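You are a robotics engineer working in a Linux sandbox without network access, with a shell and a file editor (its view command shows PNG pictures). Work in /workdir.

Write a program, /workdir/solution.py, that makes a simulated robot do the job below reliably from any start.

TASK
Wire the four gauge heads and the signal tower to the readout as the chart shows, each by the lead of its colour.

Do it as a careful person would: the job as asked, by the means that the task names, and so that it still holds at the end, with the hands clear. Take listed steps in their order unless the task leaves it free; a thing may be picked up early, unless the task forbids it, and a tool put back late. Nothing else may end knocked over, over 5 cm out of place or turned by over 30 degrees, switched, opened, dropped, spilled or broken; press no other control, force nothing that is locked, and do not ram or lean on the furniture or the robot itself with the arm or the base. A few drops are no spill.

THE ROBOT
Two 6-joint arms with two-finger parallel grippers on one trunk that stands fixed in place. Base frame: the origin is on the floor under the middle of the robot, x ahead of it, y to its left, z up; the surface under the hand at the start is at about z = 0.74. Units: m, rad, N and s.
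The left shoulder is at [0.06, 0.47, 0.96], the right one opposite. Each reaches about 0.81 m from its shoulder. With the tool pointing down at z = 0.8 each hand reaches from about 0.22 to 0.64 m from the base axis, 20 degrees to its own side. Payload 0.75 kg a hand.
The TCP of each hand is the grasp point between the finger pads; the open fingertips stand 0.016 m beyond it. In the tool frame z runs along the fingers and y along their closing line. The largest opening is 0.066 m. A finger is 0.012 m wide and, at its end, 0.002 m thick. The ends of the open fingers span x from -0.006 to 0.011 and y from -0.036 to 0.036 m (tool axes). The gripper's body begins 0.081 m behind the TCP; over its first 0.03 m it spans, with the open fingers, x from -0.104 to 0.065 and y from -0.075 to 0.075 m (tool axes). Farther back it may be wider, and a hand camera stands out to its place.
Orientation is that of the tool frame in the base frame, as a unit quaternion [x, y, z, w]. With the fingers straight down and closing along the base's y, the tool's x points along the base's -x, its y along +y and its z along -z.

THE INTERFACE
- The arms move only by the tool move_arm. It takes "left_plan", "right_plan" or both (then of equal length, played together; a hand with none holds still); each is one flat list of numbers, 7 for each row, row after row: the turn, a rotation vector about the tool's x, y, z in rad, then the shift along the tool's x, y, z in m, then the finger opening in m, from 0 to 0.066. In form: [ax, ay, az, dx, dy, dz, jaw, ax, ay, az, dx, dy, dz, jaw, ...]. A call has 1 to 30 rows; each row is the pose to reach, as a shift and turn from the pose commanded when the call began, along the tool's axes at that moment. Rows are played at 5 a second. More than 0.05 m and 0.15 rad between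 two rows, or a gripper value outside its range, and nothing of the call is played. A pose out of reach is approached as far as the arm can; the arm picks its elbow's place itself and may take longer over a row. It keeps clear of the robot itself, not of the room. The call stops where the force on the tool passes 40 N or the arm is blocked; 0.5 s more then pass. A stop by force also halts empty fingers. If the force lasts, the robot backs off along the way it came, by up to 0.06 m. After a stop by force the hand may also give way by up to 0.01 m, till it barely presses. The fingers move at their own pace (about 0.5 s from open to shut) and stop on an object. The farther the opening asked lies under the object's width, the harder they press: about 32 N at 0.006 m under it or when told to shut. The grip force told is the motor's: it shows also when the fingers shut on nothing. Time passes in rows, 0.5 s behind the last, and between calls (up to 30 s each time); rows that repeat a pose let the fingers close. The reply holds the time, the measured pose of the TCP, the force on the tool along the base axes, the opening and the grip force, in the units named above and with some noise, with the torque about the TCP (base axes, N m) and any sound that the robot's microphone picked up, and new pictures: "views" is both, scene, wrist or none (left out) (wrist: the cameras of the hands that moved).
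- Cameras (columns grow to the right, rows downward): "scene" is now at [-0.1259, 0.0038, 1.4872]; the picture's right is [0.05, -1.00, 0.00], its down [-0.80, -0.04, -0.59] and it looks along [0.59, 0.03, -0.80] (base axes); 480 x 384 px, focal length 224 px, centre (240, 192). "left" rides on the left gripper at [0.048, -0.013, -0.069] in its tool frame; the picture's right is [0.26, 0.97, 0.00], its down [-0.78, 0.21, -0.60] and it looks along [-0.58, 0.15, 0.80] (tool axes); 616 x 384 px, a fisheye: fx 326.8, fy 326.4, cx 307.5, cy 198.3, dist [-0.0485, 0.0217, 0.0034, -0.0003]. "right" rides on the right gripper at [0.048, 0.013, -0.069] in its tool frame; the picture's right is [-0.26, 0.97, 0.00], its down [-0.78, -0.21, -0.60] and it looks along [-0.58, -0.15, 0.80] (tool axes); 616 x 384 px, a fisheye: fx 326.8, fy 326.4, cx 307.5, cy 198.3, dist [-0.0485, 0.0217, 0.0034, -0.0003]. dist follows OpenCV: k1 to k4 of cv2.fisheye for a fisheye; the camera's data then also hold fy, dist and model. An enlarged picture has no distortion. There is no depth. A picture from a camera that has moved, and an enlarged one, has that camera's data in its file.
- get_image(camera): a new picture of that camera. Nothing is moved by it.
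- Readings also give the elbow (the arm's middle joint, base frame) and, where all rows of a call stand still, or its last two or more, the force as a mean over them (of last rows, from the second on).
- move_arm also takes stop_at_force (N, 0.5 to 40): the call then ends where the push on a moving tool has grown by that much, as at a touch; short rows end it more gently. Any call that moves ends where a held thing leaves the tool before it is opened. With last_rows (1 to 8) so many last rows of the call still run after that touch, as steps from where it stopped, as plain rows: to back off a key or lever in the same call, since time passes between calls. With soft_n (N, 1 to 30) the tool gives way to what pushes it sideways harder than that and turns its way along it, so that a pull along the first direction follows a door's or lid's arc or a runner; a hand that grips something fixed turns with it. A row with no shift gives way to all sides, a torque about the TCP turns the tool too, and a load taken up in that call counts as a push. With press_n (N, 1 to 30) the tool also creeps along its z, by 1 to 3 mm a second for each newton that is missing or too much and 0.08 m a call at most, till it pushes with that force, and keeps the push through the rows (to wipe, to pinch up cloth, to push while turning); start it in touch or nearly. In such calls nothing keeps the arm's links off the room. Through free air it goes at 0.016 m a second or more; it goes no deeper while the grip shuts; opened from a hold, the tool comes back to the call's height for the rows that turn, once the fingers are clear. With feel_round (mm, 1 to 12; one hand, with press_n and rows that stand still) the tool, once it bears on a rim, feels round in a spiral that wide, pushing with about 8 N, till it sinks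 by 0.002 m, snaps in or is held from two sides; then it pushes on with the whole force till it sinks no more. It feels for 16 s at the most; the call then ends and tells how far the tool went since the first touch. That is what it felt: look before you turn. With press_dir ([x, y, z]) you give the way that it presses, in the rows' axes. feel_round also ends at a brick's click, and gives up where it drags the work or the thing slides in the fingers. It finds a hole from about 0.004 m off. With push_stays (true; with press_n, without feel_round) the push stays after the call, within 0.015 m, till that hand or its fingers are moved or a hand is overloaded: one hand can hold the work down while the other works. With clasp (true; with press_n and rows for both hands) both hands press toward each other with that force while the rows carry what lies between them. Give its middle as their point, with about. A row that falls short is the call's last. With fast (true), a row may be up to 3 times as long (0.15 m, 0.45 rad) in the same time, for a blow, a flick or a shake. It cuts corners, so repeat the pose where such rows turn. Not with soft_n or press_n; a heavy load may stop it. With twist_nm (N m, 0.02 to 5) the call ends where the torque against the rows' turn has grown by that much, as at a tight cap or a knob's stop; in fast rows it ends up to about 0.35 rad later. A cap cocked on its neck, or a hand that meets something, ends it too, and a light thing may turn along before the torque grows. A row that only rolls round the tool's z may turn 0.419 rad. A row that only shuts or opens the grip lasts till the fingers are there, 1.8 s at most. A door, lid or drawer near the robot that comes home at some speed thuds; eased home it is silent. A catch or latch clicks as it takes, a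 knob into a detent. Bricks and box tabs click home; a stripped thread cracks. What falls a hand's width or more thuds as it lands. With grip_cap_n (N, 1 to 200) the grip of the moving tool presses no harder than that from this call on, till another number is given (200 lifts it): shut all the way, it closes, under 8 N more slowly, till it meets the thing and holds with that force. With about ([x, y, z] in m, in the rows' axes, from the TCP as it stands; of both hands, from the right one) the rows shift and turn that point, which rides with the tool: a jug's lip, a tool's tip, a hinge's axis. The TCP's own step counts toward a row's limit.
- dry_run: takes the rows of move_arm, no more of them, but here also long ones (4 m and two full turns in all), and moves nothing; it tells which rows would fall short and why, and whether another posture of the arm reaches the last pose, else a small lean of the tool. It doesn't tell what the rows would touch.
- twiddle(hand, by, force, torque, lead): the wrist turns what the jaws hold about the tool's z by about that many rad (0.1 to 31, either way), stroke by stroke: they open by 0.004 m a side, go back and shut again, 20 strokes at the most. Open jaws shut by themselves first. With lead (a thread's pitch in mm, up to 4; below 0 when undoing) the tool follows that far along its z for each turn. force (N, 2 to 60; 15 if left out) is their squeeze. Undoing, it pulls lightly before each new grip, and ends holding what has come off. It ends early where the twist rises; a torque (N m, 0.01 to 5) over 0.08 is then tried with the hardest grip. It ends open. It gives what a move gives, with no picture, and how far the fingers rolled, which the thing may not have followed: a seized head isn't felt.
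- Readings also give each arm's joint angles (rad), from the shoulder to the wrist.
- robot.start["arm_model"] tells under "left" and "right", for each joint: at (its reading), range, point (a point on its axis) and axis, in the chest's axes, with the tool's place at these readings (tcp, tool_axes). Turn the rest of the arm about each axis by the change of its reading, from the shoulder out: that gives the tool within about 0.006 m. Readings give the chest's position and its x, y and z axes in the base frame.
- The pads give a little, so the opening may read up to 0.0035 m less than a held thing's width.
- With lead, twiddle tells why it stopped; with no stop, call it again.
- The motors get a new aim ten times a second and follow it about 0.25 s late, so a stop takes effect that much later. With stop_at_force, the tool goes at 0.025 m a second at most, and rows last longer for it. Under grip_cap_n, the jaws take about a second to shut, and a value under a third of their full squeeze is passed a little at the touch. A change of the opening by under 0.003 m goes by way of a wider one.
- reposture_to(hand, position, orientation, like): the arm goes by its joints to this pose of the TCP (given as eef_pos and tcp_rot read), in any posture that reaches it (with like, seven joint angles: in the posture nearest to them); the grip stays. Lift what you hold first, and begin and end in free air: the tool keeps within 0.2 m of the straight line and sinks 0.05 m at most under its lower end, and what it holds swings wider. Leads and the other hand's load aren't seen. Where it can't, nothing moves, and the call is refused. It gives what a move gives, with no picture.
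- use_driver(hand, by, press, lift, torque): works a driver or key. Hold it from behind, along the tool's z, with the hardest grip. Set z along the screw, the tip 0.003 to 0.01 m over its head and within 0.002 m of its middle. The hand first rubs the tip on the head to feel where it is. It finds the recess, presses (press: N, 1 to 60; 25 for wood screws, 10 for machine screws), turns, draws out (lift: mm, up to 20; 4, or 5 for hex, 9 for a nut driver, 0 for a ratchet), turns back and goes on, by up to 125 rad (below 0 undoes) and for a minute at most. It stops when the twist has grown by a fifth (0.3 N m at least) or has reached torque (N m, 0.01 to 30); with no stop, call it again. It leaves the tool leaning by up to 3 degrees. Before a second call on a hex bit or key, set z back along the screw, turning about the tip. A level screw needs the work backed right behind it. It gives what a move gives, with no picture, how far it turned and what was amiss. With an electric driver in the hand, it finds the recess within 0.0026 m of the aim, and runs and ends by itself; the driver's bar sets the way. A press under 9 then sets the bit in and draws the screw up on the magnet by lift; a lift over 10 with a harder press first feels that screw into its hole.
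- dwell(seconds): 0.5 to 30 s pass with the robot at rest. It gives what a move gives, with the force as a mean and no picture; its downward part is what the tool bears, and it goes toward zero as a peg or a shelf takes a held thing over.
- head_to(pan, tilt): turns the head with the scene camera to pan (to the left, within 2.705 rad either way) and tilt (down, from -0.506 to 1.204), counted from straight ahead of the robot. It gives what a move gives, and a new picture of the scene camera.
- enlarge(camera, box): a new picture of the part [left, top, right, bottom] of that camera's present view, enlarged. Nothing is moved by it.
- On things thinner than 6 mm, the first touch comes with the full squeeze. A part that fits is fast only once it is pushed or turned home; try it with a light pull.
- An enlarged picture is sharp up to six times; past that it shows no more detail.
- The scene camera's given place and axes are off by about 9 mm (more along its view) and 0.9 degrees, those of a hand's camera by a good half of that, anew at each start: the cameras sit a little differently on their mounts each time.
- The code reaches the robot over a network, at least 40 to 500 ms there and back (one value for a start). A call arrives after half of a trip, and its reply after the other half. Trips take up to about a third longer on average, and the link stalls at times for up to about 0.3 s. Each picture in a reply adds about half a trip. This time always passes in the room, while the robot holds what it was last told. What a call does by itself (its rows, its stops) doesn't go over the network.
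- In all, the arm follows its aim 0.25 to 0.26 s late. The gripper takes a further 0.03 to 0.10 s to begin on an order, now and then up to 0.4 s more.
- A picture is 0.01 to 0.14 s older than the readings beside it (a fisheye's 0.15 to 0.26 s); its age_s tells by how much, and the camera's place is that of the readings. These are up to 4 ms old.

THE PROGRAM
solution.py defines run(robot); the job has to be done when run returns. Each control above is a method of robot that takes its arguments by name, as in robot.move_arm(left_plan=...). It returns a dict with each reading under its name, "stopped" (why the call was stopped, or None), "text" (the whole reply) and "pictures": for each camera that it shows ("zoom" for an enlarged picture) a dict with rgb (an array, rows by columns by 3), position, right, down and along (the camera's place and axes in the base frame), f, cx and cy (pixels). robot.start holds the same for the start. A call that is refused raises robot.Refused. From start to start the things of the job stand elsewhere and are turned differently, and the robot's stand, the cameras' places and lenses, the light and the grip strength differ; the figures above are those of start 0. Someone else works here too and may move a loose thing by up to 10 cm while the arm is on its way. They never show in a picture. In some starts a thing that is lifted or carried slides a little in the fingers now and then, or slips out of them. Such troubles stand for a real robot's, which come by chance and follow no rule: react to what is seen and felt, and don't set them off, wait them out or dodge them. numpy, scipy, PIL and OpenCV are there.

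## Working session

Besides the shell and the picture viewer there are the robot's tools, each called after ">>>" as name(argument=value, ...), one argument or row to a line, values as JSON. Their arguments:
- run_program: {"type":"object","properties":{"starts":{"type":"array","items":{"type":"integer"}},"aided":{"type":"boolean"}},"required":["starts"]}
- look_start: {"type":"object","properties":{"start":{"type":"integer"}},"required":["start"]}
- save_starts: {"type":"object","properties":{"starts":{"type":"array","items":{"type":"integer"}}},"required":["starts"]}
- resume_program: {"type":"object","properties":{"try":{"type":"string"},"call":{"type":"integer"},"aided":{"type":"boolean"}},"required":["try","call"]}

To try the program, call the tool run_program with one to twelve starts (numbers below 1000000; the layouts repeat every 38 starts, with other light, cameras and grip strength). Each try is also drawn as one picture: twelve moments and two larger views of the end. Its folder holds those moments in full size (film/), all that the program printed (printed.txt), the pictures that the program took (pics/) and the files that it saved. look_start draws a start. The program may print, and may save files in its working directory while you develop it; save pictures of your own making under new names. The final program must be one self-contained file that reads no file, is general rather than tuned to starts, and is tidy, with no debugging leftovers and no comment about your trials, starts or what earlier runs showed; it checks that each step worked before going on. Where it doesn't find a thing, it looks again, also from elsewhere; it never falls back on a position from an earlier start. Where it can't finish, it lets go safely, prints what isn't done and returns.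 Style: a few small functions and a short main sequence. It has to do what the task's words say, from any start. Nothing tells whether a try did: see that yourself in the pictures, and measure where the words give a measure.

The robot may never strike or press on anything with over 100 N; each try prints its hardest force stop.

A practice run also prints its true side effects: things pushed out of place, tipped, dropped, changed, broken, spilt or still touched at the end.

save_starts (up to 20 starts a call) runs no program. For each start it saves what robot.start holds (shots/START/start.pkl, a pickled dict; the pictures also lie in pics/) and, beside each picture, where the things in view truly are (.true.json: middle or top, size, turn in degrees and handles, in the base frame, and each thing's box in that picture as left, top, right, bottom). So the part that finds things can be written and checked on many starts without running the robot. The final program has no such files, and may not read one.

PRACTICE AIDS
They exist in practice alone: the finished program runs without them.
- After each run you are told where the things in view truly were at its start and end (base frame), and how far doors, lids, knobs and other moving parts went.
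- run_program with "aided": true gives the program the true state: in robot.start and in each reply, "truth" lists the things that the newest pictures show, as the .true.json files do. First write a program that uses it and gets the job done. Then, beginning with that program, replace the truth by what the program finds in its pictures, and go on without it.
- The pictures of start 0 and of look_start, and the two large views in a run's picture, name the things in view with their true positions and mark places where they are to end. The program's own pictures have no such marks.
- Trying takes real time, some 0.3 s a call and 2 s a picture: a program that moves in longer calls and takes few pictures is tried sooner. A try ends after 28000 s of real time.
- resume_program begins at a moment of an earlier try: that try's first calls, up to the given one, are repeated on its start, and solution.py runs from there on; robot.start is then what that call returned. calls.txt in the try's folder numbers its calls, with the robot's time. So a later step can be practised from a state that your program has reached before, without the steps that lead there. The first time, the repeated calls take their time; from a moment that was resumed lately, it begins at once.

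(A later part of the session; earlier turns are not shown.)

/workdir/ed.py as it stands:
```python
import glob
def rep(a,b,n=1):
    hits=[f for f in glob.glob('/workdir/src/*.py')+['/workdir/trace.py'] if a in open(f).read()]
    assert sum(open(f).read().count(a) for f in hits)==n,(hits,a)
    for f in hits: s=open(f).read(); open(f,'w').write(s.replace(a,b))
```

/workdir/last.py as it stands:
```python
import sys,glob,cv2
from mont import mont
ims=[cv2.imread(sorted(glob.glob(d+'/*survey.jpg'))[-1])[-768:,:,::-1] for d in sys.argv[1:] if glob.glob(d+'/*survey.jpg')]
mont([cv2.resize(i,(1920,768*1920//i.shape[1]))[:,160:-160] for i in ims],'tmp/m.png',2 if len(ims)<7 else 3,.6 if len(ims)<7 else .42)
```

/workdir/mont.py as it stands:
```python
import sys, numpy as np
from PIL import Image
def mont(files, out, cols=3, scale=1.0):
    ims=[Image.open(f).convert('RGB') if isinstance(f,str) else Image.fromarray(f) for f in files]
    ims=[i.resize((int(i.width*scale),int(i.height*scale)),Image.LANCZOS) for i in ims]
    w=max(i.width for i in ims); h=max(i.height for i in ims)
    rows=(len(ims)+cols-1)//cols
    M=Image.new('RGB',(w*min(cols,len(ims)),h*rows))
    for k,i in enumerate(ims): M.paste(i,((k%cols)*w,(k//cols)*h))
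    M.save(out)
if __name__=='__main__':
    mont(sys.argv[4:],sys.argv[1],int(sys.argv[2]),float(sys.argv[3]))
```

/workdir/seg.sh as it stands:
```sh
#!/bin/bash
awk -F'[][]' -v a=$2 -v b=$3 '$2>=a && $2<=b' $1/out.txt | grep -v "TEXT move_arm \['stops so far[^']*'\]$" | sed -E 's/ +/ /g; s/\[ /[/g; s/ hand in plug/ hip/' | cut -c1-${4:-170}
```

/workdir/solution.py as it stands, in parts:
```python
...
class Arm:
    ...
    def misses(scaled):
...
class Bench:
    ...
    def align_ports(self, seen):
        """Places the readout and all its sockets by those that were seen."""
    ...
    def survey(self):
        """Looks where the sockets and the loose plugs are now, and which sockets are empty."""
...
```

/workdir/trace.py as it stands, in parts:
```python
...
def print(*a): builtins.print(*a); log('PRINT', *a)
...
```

```bash
cd /workdir && ./seg.sh runs/015_start1 420 506 200 | sed 's/the force on the tool passed its limit//; s/(the readings are.*//' ; python3 last.py runs/015_start{1,2,3,5}
```

```text
[423] SURVEY v074_survey.jpg done 9 plugs 1 t 836
[423] MOVE left red (458.3 157.7 747.3 y99.4 r-8.0 t-0.0) grip (-18.0 0.0 -4.4 y-0.0 r0.0 t20.0) SHIFT (340.0 30.0 747.3 y90.0 r-8.0 t-0.0) costs 0.2 1.0 tangle 0.82
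[424] go l 18 (455.7 139.0 787.6 y99.4 r-8.0 t20.0) err [4.7 -1.2 5.4] F [0.3, -0.6, 1.0] 0.0277
[425] go l 2 (457.7 139.3 772.7 y99.4 r-8.0 t20.0) err [-1.2 -2.4 -0.3] F [2.0, -1.1, 0.9] 0.0277
[426] plug v075_red.jpg (455.5 163.1 745.9 y100.1 r0.0 t-0.2) d (5.8 1.9 -1.4 y0.7 r0.0 t-0.2) f 0.81 hip (-26.0 3.5 26.3 y-0.7 r-8.4 t20.2)
[427] go l 1 (456.8 145.0 759.4 y100.1 r-8.0 t20.0) err [0.5 -1.8 1.3] F [1.2, -2.1, 1.9] 0.0277
[428] plug v076_red.jpg (455.6 162.8 746.5 y100.1 r0.0 t-0.0) d (-0.3 -0.1 0.5 y0.0 r0.0 t-0.0) f 0.78 hip (-19.5 1.8 14.2 y0.1 r-8.5 t19.8)
[429] go l 1 (458.2 144.9 751.0 y100.1 r-8.0 t20.0) err [1. -1.9 2.7] F [-3.4, 1.8, 2.7] 0.0277
[430] go l 1 (459.4 145.1 742.1 y100.1 r-8.0 t20.0) err [3.8 0. 3.9] F [-0.3, 0.4, 3.3] 0.0277
[432] go l 2 (453.9 144.2 781.7 y100.1 r-8.0 t20.0) err [5.7 7.4 -4.9] F [9.8, -3.8, -3.7] 0.0137
[433] plug v077_red.jpg (456.4 166.2 775.8 y102.1 r-8.3 t-8.1) d (-3.0 0.7 -5.6 y1.7 r0.1 t-8.5) f 0.70 hip (-15.0 -0.2 -1.0 y-1.7 r0.1 t28.5)
[434] TEXT move_arm ['stops so far: 1', 'stopped in row 10 (left hand): the arm was blocked; the commanded pose is now the measured one']
[434] PRINT Looking again: the left arm fell short (stopped in row 10 (left hand): the arm was blocked; the commanded pose is now the measured one).
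[435] TEXT move_arm ['stops so far: 2, the hardest at 40 N', 'stopped in row 7 (left hand):  at 40 N 
[436] go l 1 (449.1 122.1 771.1 y96.9 r-8.9 t19.2) err [-1.1 0.6 0.5] F [-0.8, 0.1, 0.7] 0.0137
[438] go l 2 (446.2 111.7 804.5 y96.8 r-9.3 t19.7) err [-0.8 3.8 -1.6] F [0.6, 0.4, -1.7] 0.0289
[439] go l 18 (280.0 500.0 1030.0 y0.0 r0.0 t0.0) err [-4.3 2.5 2.4] F [1.7, 0.5, 0.6] 0.0289
[448] SURVEY v078_survey.jpg done 9 plugs 1 t 932
[448] MOVE right red (421.9 124.8 747.3 y95.8 r-16.0 t-0.0) grip (-18.0 0.0 -4.4 y-0.0 r0.0 t27.0) direct (509.5 -254.0 770.0 y2.9 r0.0 t-0.0) costs 0.8 0.3 tangle 0.21
[449] go r 18 (412.6 105.7 786.4 y95.8 r-16.0 t27.0) err [2.8 2.9 6.1] F [-1.0, 0.0, 1.0] 0.0257
[450] go r 2 (416.7 106.1 772.0 y95.8 r-16.0 t27.0) err [-1.9 1.9 2.2] F [-4.2, -5.6, 0.3] 0.0257
[451] plug v079_red.jpg (421.3 128.7 746.9 y96.0 r-0.0 t1.9) d (4.0 0.3 -0.4 y0.2 r-0.0 t1.9) f 0.74 hip (-19.0 8.5 27.9 y0.5 r-16.5 t25.0)
[452] go r 1 (419.4 110.4 760.0 y96.0 r-16.0 t27.0) err [-1.8 -1.7 -2.2] F [-4.1, -5.7, 1.7] 0.0257
[453] plug v080_red.jpg (421.4 128.4 746.7 y96.1 r-0.0 t0.9) d (-0.3 -0.1 -0.3 y0.1 r-0.0 t0.9) f 0.62 hip (-19.0 5.8 11.5 y0.5 r-15.9 t25.4)
[454] go r 1 (422.0 110.4 751.1 y96.1 r-16.0 t27.0) err [-0.1 0.5 -0.2] F [-4.1, -5.2, 2.3] 0.0257
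[455] go r 1 (424.5 110.7 742.4 y96.1 r-16.0 t27.0) err [-0.5 2.9 5.9] F [-5.7, -7.9, 6.6] 0.0257
[457] go r 2 (413.5 109.5 780.9 y96.1 r-16.0 t27.0) err [-2.6 -7.1 -21.1] F [4.9, 7.2, -2.3] 0.0133
[458] plug v081_red.jpg (409.5 117.2 758.8 y97.8 r-14.9 t-0.2) d (-3.1 -0.2 -4.9 y1.0 r-0.0 t2.1) f 0.56 hip (-14.9 0.4 1.0 y-1.0 r-0.0 t24.9)
[459] TEXT move_arm ['stops so far: 2, the hardest at 40 N', 'stopped in row 9 (right hand): the held thing left the tool; the commanded pose is now the measured one']
[459] PRINT Looking again: the right arm fell short (stopped in row 9 (right hand): the held thing left the tool; the commanded pose is now the measured one).
[460] go r 1 (423.5 -13.8 787.9 y63.3 r-10.2 t22.7) err [-1.8 0.4 -2.5] F [2.5, 3.9, -0.7] 0.0
[462] go r 2 (410.6 -23.2 817.2 y63.4 r-9.9 t23.1) err [-1. -1.5 -3.6] F [3.1, 5.2, -2.5] 0.0289
[463] go r 15 (280.0 -500.0 1030.0 y0.0 r-0.0 t0.0) err [-5.1 3.1 -6.4] F [0.8, -0.1, -2.0] 0.0289
[472] SURVEY v082_survey.jpg done 9 plugs 1 t 1005
[472] MOVE right red (427.8 116.0 747.3 y80.7 r0.0 t-0.0) grip (-17.0 0.0 -4.4 y-0.0 r0.0 t34.0) direct (509.5 -253.9 770.0 y3.0 r0.0 t-0.0) costs 0.7 0.7 tangle 1.09
[473] go r 18 (425.1 99.3 787.9 y80.7 r0.0 t34.0) err [2. 3.1 1.8] F [-0.1, -0.4, 1.3] 0.0289
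[474] go r 1 (425.1 99.3 772.9 y80.7 r0.0 t34.0) err [0.1 1.7 1.5] F [0.3, 0.5, 2.4] 0.0289
[475] plug v083_red.jpg (425.2 120.0 749.1 y85.2 r-0.3 t6.9) d (3.5 3.2 1.8 y4.6 r-0.3 t6.9) f 0.58 hip (-15.9 -1.7 27.5 y-4.7 r-0.3 t27.3)
[476] go r 1 (423.8 103.1 762.7 y85.3 r0.0 t34.0) err [-0.1 3.9 6.2] F [-4.4, -5.6, 1.5] 0.0289
[477] plug v084_red.jpg (424.8 119.6 750.8 y85.4 r-0.0 t9.2) d (-0.5 0.4 1.7 y0.1 r-0.0 t9.2) f 0.65 hip (-9.5 -0.0 19.9 y0.3 r-0.4 t25.3)
[478] go r 1 (423.4 102.6 755.4 y85.4 r-0.0 t34.0) err [-1.3 1.4 -0.9] F [-1.0, 0.1, 1.4] 0.0289
[479] go r 1 (423.4 102.6 746.4 y85.4 r0.0 t34.0) err [0.1 4. 2.7] F [-5.3, -7.4, 3.1] 0.0289
[481] go r 2 (423.4 102.6 786.4 y85.4 r-0.0 t34.0) err [-5.2 -6.2 -22.6] F [1.8, 2.5, -2.3] 0.0137
[482] plug v085_red.jpg (419.2 109.2 764.6 y86.1 r1.6 t5.1) d (-4.2 0.0 -3.1 y0.6 r-0.0 t7.1) f 0.53 hip (-12.9 0.1 0.3 y-0.6 r-0.0 t26.9)
[483] go r 21 (465.7 -256.1 770.3 y2.4 r-0.0 t26.9) err [-3.6 5.5 2. ] F [-0.7, 0.9, 1.1] 0.0137
[484] go r 1 (470.7 -255.9 770.3 y2.4 r-0.0 t26.9) err [-2.7 5.9 1. ] F [-6.3, -2.6, 2.4] 0.0137
[485] plug v086_red.jpg (483.7 -249.6 775.4 y3.7 r0.7 t-7.6) d (2.9 -0.5 4.4 y-0.0 r-0.0 t-7.7) f 0.30 hip (-15.1 0.6 -6.1 y-0.6 r0.0 t34.6)
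[485] plug v087_red.jpg (494.0 -248.5 768.6 y4.1 r0.8 t-28.7) d (13.1 -0.1 -2.4 y0.4 r0.1 t-28.8) f 0.33 hip (-24.1 0.4 -10.1 y-0.9 r0.4 t55.7)
[486] go r 1 (465.7 -256.1 770.3 y2.4 r-0.0 t26.9) err [-1.3 1.5 1.8] F [2.8, 2.4, -2.6] 0.0137
[486] PRINT Looking again: the red plug sits badly between the fingers.
[487] go r 17 (425.1 99.3 745.0 y80.7 r0.0 t34.0) err [7.7 -0.3 5.1] F [-4.0, -7.7, 4.4] 0.0137
[488] go r 1 (432.7 99.0 750.0 y80.2 r-0.2 t34.4) err [0.2 -1. 1.1] F [-1.1, -2.2, 0.6] 0.0137
[490] go r 2 (431.0 78.3 781.1 y80.0 r-0.2 t34.1) err [2.4 -3.1 -2.4] F [5.5, 6.9, -2.3] 0.0285
[491] go r 18 (280.0 -500.0 1030.0 y0.0 r-0.0 t0.0) err [-6.3 -1.5 -4.1] F [0.1, 0.4, -1.2] 0.0285
[500] SURVEY v088_survey.jpg done 9 plugs 1 t 1114
[500] MOVE right red (543.6 31.2 747.3 y19.2 r16.0 t-0.0) grip (-18.0 0.0 -4.4 y-0.0 r0.0 t27.0) direct (509.5 -254.0 770.0 y3.1 r0.0 t-0.0) costs 2.1 0.3 tangle 0.01
[501] TEXT move_arm ['stops so far: 3, the hardest at 40 N', 'stopped in row 19 (right hand):  at 40 N 
[501] PRINT Looking again: the right arm fell short (stopped in row 19 (right hand):  at 40 N 
[502] go r 1 (530.4 20.3 864.9 y19.5 r17.1 t28.0) err [-1. -0.1 1. ] F [3.3, 3.5, 0.6] 0.0257
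[504] go r 2 (516.5 6.1 895.5 y19.1 r16.8 t27.5) err [-3.4 -2. -8. ] F [5.2, 5.5, -0.7] 0.0285
[505] go r 14 (280.0 -500.0 1030.0 y0.0 r-0.0 t0.0) err [-1.1 2.5 6.2] F [2.6, 0.6, 0.7] 0.0285
```

```bash
cd /workdir && python3 -c "
import cv2,numpy as np
ims=[cv2.imread('runs/015_start1/'+f) for f in ('v074_survey.jpg','v088_survey.jpg')]
print(ims[0].shape)
cv2.imwrite('tmp/m.png',np.vstack([i[80:-20,150:-150] for i in ims]))"
```

```text
(768, 1920, 3)
```

View /workdir/tmp/m.png

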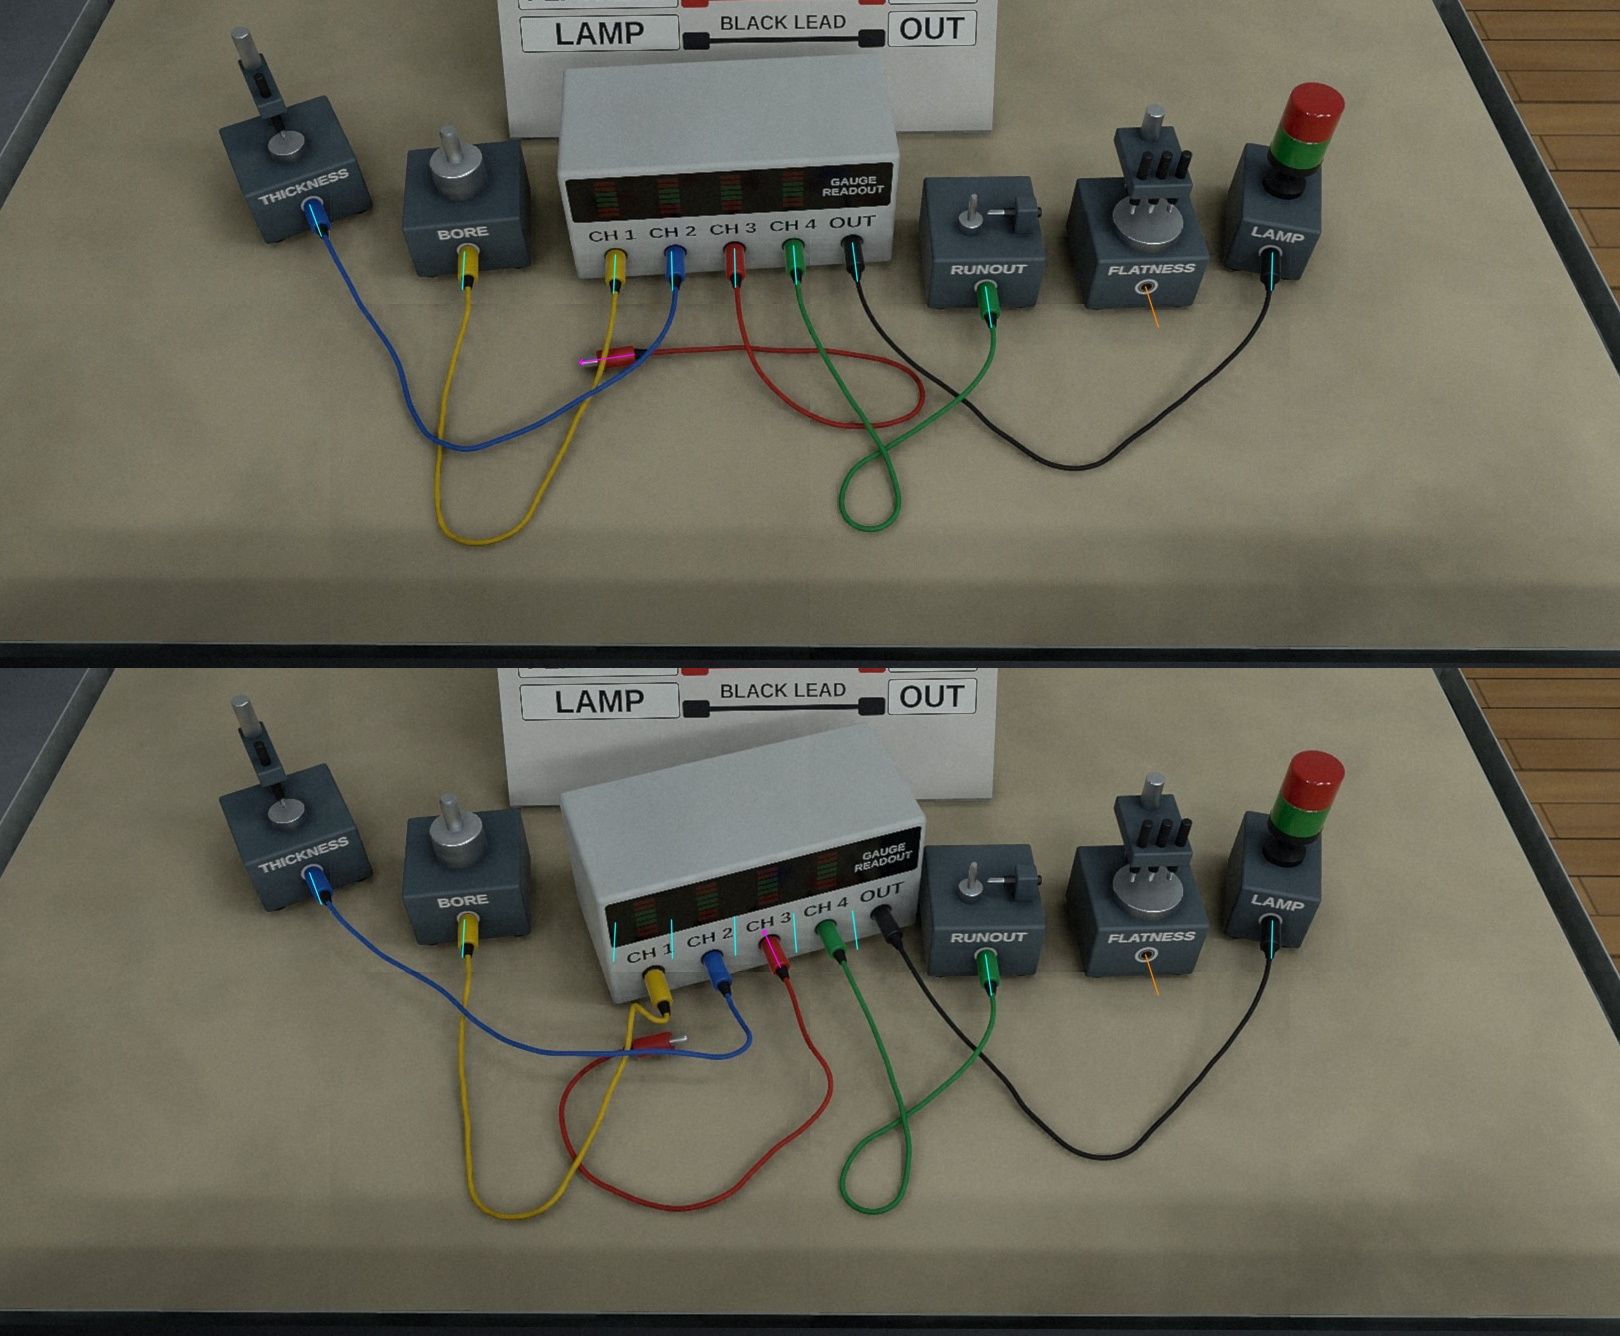

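```bash
cd /workdir && for s in 3 2 5; do grep -E "SURVEY|MOVE|PRINT" runs/015_start$s/out.txt | sed -E 's/ 747.3| 770.0| t-?0.0\)//g; s/grip \((-?[0-9.]+) [^y]*(y[-0-9.]+) r[-0-9.]+/g\1 \2/; s/SURVEY (v[0-9]+)_survey.jpg/\1/; s/ t [0-9]+$//' | cut -c1-140 | paste -sd' ' | sed 's/\[[0-9]*\] v/\n&/g; s/\[[0-9]*\] MOVE//g'; done
```

```text
[67] v002 done 0 plugs 10  left yellow (405.5 265.5 y-93.6 r0.0 g-18.0 y-0.0 t20.0) direct (496.0 271.7 y-1.7 r0.0 costs 0.0 0.0 tangle 0.00 
[103] v010 done 1 plugs 9  right black (414.8 -115.5 y100.3 r-8.0 g-18.0 y-0.0 t20.0) direct (531.4 -24.4 y-6.0 r9.0 costs 0.3 0.4 tangle 0.00 [151] PRINT Looking again: the black plug did not click. 
[165] v022 done 1 plugs 9  right green (302.9 -152.0 y96.0 r0.0 g-18.0 y-0.0 t20.0) direct (479.4 -132.3 y-4.1 r0.0 costs 0.0 0.0 tangle 0.00 
[207] v030 done 2 plugs 8  right green (259.0 -156.2 y88.3 r8.0 g-18.0 y-0.0 t20.0) direct (557.3 13.8 y-0.3 r18.0 costs 0.1 0.2 tangle 0.08 
[249] v038 done 3 plugs 7  right black (364.8 -123.1 y106.1 r0.0 g-18.0 y-0.0 t27.0) direct (557.0 -32.2 y-0.3 r0.0 costs 0.3 1.4 tangle 0.00 
[289] v046 done 4 plugs 6  left blue (351.6 87.5 y61.1 r0.0 g-18.0 y-0.0 t20.0) direct (557.9 105.6 y-0.3 r0.0 costs 0.0 0.0 tangle 0.00 
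[331] v054 done 5 plugs 5  left blue (313.1 110.6 y48.3 r0.0 g-18.0 y-0.0 t20.0) direct (548.5 426.8 y12.6 r0.0 costs 0.0 0.0 tangle 0.00 
[372] v062 done 6 plugs 4  left red (355.6 180.3 y119.9 r8.0 g-18.0 y-0.0 t20.0) direct (557.7 59.5 y-0.3 r0.0 costs 0.1 0.0 tangle 0.16 
[411] v070 done 7 plugs 3  left red (394.4 202.7 y119.9 r0.0 g-18.0 y-0.0 t20.0) SHIFT (400.0 90.0 y90.0 r0.0 costs 0.0 0.0 tangle 0.49 [422] PRINT Looking again: the left hand did not arrive. 
[436] v074 done 7 plugs 3  left red (403.3 201.4 y105.9 r0.0 g-21.0 y-0.0 t15.0) SHIFT (370.0 90.0 y90.0 r0.0 costs 0.2 0.0 tangle 0.73 [447] PRINT Looking again: the left hand did not arrive. 
[461] v079 done 7 plugs 3  left red (404.5 189.0 y101.7 r0.0 g-18.0 y-0.0 t27.0) SHIFT (370.0 90.0 y90.0 r0.0 costs 0.3 0.0 tangle 0.38 [472] PRINT Looking again: the left hand did not arrive. 
[486] v083 done 7 plugs 3  left red (407.2 173.8 y99.9 r0.0 g-18.0 y-0.0 t20.0) SHIFT (370.0 90.0 y90.0 r0.0 costs 0.0 0.0 tangle 0.27 
[510] v087 done 7 plugs 3  right red (347.5 101.1 y122.5 r-8.0 g-18.0 y-0.0 t20.0) direct (509.9 -251.0 y0.1 r0.0 costs 0.1 0.0 tangle 0.18 
[550] v095 done 8 plugs 2 [550] PRINT Not done: the yellow lead is plugged in at 1 of its 2 ends. [550] PRINT Not done: the black lead is plugged in at 1 of its 2 ends.

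[61] v002 done 0 plugs 9  right black (388.5 -66.7 y60.8 r-8.0 g-18.0 y-0.0 t20.0) direct (548.0 -300.5 y-7.7 r0.0 costs 0.1 0.0 tangle 0.00 
[98] v010 done 1 plugs 8  right black (348.9 -45.9 y61.4 r0.0 g-18.0 y-0.0 t20.0) direct (489.6 17.1 y9.3 r0.0 costs 0.0 0.8 tangle 0.00 
[135] v018 done 2 plugs 7  right green (275.0 -71.2 y87.2 r0.0 g-18.0 y-0.0 t20.0) direct (429.0 -92.6 y-3.6 r0.0 costs 0.0 0.0 tangle 0.05 
[178] v026 done 3 plugs 6  right green (229.5 -68.6 y82.1 r24.0 g-18.0 y-0.0 t20.0) direct (482.2 62.8 y9.3 r18.0 costs 1.0 0.3 tangle 0.14 
[217] v034 done 4 plugs 5  left yellow (290.7 241.2 y-81.7 r0.0 g-18.0 y-0.0 t20.0) direct (459.9 199.3 y9.2 r0.0 costs 0.0 0.0 tangle 0.09 
[263] v042 done 5 plugs 4  left yellow (246.2 233.0 y-71.1 r-16.0 g-21.0 y-0.0 t15.0) direct (509.3 315.8 y21.6 r-18.0 costs 0.8 0.5 tangle 0.09 [302] PRINT Looking again: the yellow plug did not click. 
[316] v050 done 5 plugs 4  left yellow (315.9 260.4 y-22.0 r0.0 g-21.0 y-0.0 t15.0) direct (509.5 315.9 y21.5 r-18.0 costs 0.2 0.5 tangle 0.00 
[360] v058 done 6 plugs 3  left blue (265.4 126.1 y83.2 r8.0 g-18.0 y-0.0 t20.0) direct (467.3 153.6 y9.2 r0.0 costs 0.1 0.0 tangle 0.01 
[409] v066 done 7 plugs 2  left blue (218.7 134.4 y79.7 r24.0 g-18.0 y-0.0 t20.0) direct (425.4 480.2 y19.5 r0.0 costs 1.4 0.0 tangle 0.05 
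[461] v074 done 8 plugs 2  left red (410.4 282.0 y126.8 r0.0 g-10.0 y180.0 t20.0) SHIFT (310.0 120.0 y90.0 r0.0 costs 1.0 0.0 tangle 0.51 
[485] v079 done 7 plugs 3  left yellow (376.9 169.0 y30.3 r0.0 g-21.0 y-0.0 t15.0) direct (509.5 315.8 y21.2 r-18.0 costs 0.2 0.5 tangle 0.05 [495] PRINT Looking again: out of the left arm's reach. 
[509] v084 done 7 plugs 3  left red (322.3 268.7 y130.6 r8.0 g-18.0 y-0.0 t20.0) direct (474.7 107.9 y9.3 r0.0 costs 0.1 0.0 tangle 0.06 
[555] v092 done 8 plugs 2  left red (430.1 293.6 y122.0 r0.0 g-7.0 y180.0 t15.0) SHIFT (280.0 -120.0 y90.0 r-8.0 costs 1.2 1.0 tangle 0.08 
[579] v096 done 8 plugs 2  right red (279.0 -100.9 y147.6 r0.0 g-18.0 y-0.0 t20.0) direct (592.5 -194.0 y7.2 r0.0 costs 0.0 0.5 tangle 0.11 [651] PRINT Looking again: the red plug did not find its socket. 
[666] v120 done 8 plugs 2  right red (369.4 -126.6 y80.6 r0.0 g-21.0 y-0.0 t15.0) direct (592.5 -194.1 y7.2 r0.0 costs 0.2 0.5 tangle 0.21 [674] PRINT Looking again: the right arm fell short (stopped in row 1 (right hand): the force on the tool passed its limit at 40 N (the read 
[688] v123 done 8 plugs 2  right red (379.4 -144.5 y70.1 r0.0 g-18.0 y-0.0 t27.0) direct (592.5 -194.1 y7.3 r9.0 costs 0.3 0.5 tangle 0.24 [693] PRINT Looking again: the red plug is not where it was. 
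[706] v126 done 8 plugs 2  left yellow (318.7 58.3 y118.0 r8.0 g-21.0 y-0.0 t15.0) direct (509.5 315.8 y21.3 r-18.0 costs 0.4 0.5 tangle 0.00 
[770] v142 done 9 plugs 1  right red (359.2 34.7 y29.3 r0.0 g-18.0 y-0.0 t20.0) direct (592.5 -194.1 y7.1 r0.0 costs 0.0 0.5 tangle 0.42 
[808] v150 done 10 plugs 0

[63] v002 done 0 plugs 10  left yellow (402.3 196.4 y-103.9 r0.0 g-18.0 y-0.0 t20.0) direct (490.0 227.5 y-10.9 r0.0 costs 0.0 0.0 tangle 0.00 
[102] v010 done 1 plugs 9  left yellow (445.1 186.4 y-103.8 r16.0 g-18.0 y-0.0 t20.0) direct (476.0 104.2 y3.3 r0.0 costs 2.8 0.0 tangle 0.00 [140] PRINT Looking again: the yellow plug did not click. 
[154] v018 done 1 plugs 9  left yellow (441.9 153.6 y-89.6 r16.0 g-18.0 y-0.0 t20.0) direct (479.1 105.9 y2.4 r0.0 costs 0.4 0.0 tangle 0.00 [213] PRINT Looking again: the yellow plug did not click. 
[227] v034 done 1 plugs 9  left yellow (455.7 151.7 y-67.6 r16.0 g-21.0 y-0.0 t15.0) direct (484.6 109.1 y0.9 r0.0 costs 0.7 0.7 tangle 0.01 
[268] v042 done 2 plugs 8  right black (419.5 -182.3 y100.2 r0.0 g-18.0 y-0.0 t20.0) direct (487.5 -75.0 y0.9 r0.0 costs 0.0 0.0 tangle 0.00 
[309] v050 done 3 plugs 7  right black (482.4 -173.6 y37.3 r0.0 g-18.0 y-0.0 t20.0) direct (509.5 -393.4 y0.4 r0.0 costs 0.0 0.0 tangle 0.00 
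[348] v058 done 4 plugs 6  right red (396.2 23.5 y57.5 r0.0 g-18.0 y-0.0 t20.0) direct (486.1 17.0 y0.9 r9.0 costs 0.0 0.1 tangle 0.06 [409] PRINT Looking again: the red plug did not click. 
[423] v074 done 4 plugs 6  left red (441.1 -7.5 y25.4 r-8.0 g-18.0 y-0.0 t20.0) direct (488.7 21.2 y-0.4 r0.0 costs 0.1 0.0 tangle 0.02 
[463] v082 done 5 plugs 5  right red (408.7 19.2 y4.7 r0.0 g-18.0 y-0.0 t20.0) direct (502.8 -304.6 y5.0 r0.0 costs 0.0 0.0 tangle 0.29 
[503] v090 done 5 plugs 5  right green (342.3 -203.7 y101.3 r0.0 g-18.0 y-0.0 t20.0) direct (530.3 -188.2 y7.2 r0.0 costs 0.0 0.0 tangle 0.00 
[540] v098 done 6 plugs 4  right green (307.6 -215.9 y89.3 r0.0 g-18.0 y-0.0 t20.0) direct (488.3 -24.9 y-0.4 r0.0 costs 0.0 0.0 tangle 0.21 
[582] v106 done 7 plugs 3  left blue (301.9 202.0 y105.4 r0.0 g-18.0 y-0.0 t20.0) direct (468.0 341.4 y13.9 r0.0 costs 0.0 0.0 tangle 0.13 
[661] v126 done 8 plugs 2  left blue (386.6 218.7 y31.3 r0.0 g-18.0 y-0.0 t20.0) direct (489.0 67.2 y-0.5 r0.0 costs 0.0 0.0 tangle 0.01 
[704] v134 done 9 plugs 1 [704] PRINT Not done: the yellow lead is plugged in at 1 of its 2 ends.
```

```bash
cd /workdir && cat > sv.py <<'EOF'
import cv2,numpy as np,sys,glob
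ims=[]
for a in sys.argv[1:]:
    d,n=a.split(':'); i=cv2.imread(glob.glob('runs/%s/v%03d_*.jpg'%(d.replace('_','_start'),int(n)))[0]); i=i[-720:-20,200:-200]; i=cv2.resize(i,(860,396),interpolation=cv2.INTER_AREA)
    cv2.putText(i,a,(5,390),0,0.6,(255,255,255),2); ims.append(i)
if len(ims)%2: ims.append(ims[0]*0)
cv2.imwrite('tmp/m.png',np.vstack([np.hstack(ims[k:k+2]) for k in range(0,len(ims),2)]))
EOF
python3 sv.py 015_3:2 015_3:95 015_2:2 015_2:74 015_2:96 015_2:150 015_5:2 015_5:90
```

```text
(no output)
```

View /workdir/tmp/m.png

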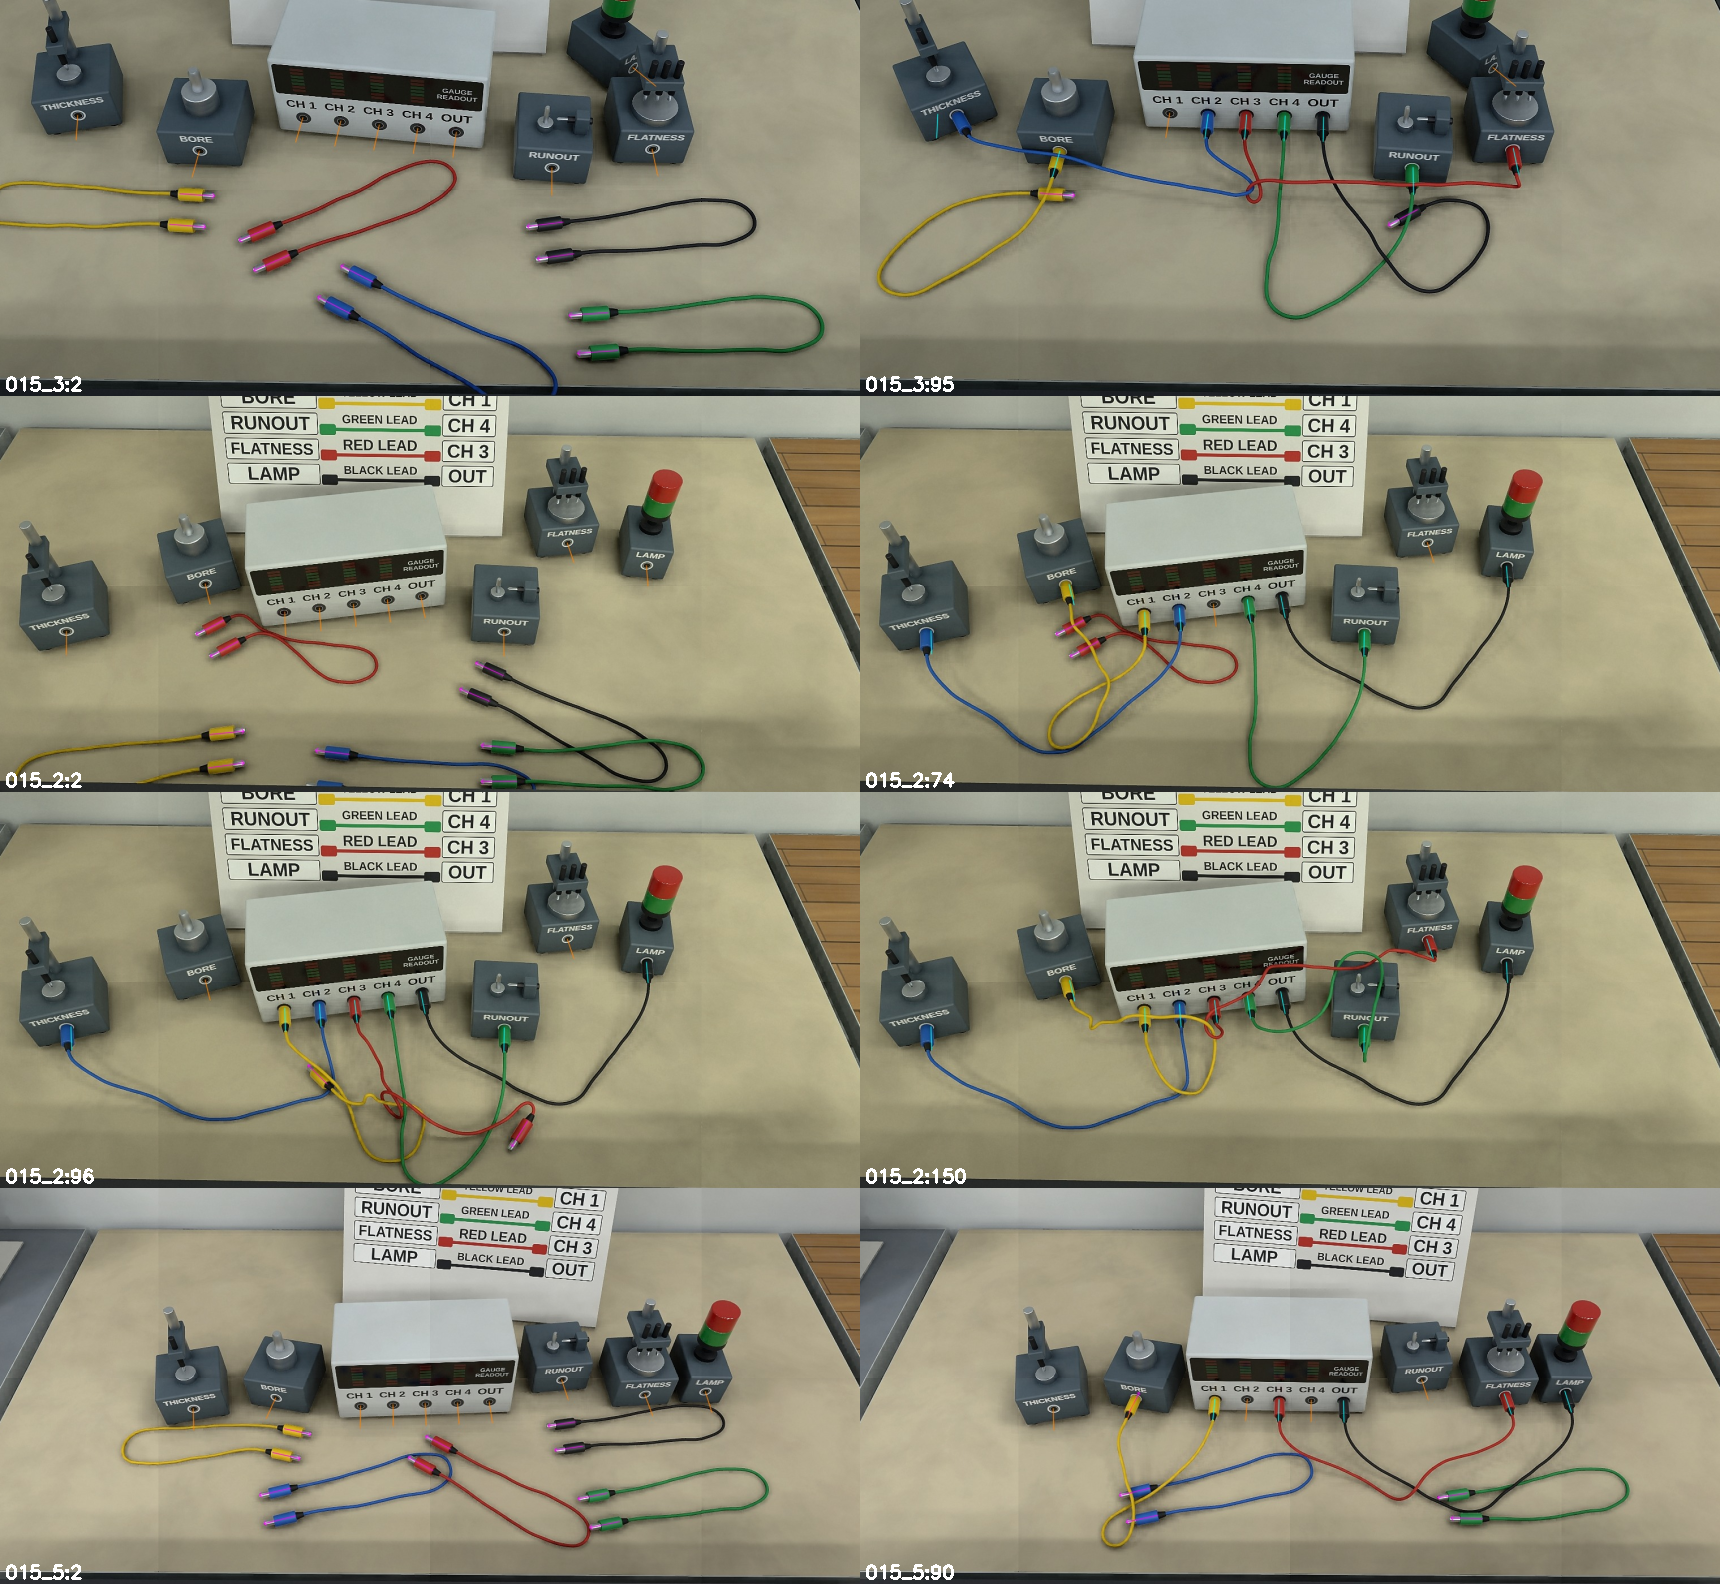

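>>> save_starts(
  starts=[12,13,14,15,16,17,18,19,20,21,22,23,24,25,26,27],
)

```text
shots/12: start.pkl, pics/000_scene.true.json, pics/000_right.true.json, pics/000_left.true.json
shots/13: start.pkl, pics/000_scene.true.json, pics/000_right.true.json, pics/000_left.true.json
shots/14: start.pkl, pics/000_scene.true.json, pics/000_right.true.json, pics/000_left.true.json
shots/15: start.pkl, pics/000_scene.true.json, pics/000_right.true.json, pics/000_left.true.json
shots/16: start.pkl, pics/000_scene.true.json, pics/000_right.true.json, pics/000_left.true.json
shots/17: start.pkl, pics/000_scene.true.json, pics/000_right.true.json, pics/000_left.true.json
shots/18: start.pkl, pics/000_scene.true.json, pics/000_right.true.json, pics/000_left.true.json
shots/19: start.pkl, pics/000_scene.true.json, pics/000_right.true.json, pics/000_left.true.json
shots/20: start.pkl, pics/000_scene.true.json, pics/000_right.true.json, pics/000_left.true.json
shots/21: start.pkl, pics/000_scene.true.json, pics/000_right.true.json, pics/000_left.true.json
shots/22: start.pkl, pics/000_scene.true.json, pics/000_right.true.json, pics/000_left.true.json
shots/23: start.pkl, pics/000_scene.true.json, pics/000_right.true.json, pics/000_left.true.json
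shots/24: start.pkl, pics/000_scene.true.json, pics/000_right.true.json, pics/000_left.true.json
shots/25: start.pkl, pics/000_scene.true.json, pics/000_right.true.json, pics/000_left.true.json
shots/26: start.pkl, pics/000_scene.true.json, pics/000_right.true.json, pics/000_left.true.json
shots/27: start.pkl, pics/000_scene.true.json, pics/000_right.true.json, pics/000_left.true.json
```

```bash
cd /workdir && python3 - <<'EOF'
from ed import rep
rep("""    misses(least_squares(misses, start, method="lm", ftol=1e-3).x)""","""    misses(start + least_squares(lambda step: misses(start + step), 0 * start, method="lm", ftol=1e-3).x)""")
rep("""    bench.ports, bench.heads = ports, heads
    bench.align_ports(ports)
""","""    bench.ports, bench.heads = ports, heads
""")
EOF
cat > exp_survey.py <<'EOF'

def wire(bench): bench.survey()
def report(bench): pass
EOF
cat src/*.py exp_survey.py trace.py > solution.py; python3 -m py_compile solution.py
```

```text
(no output)
```

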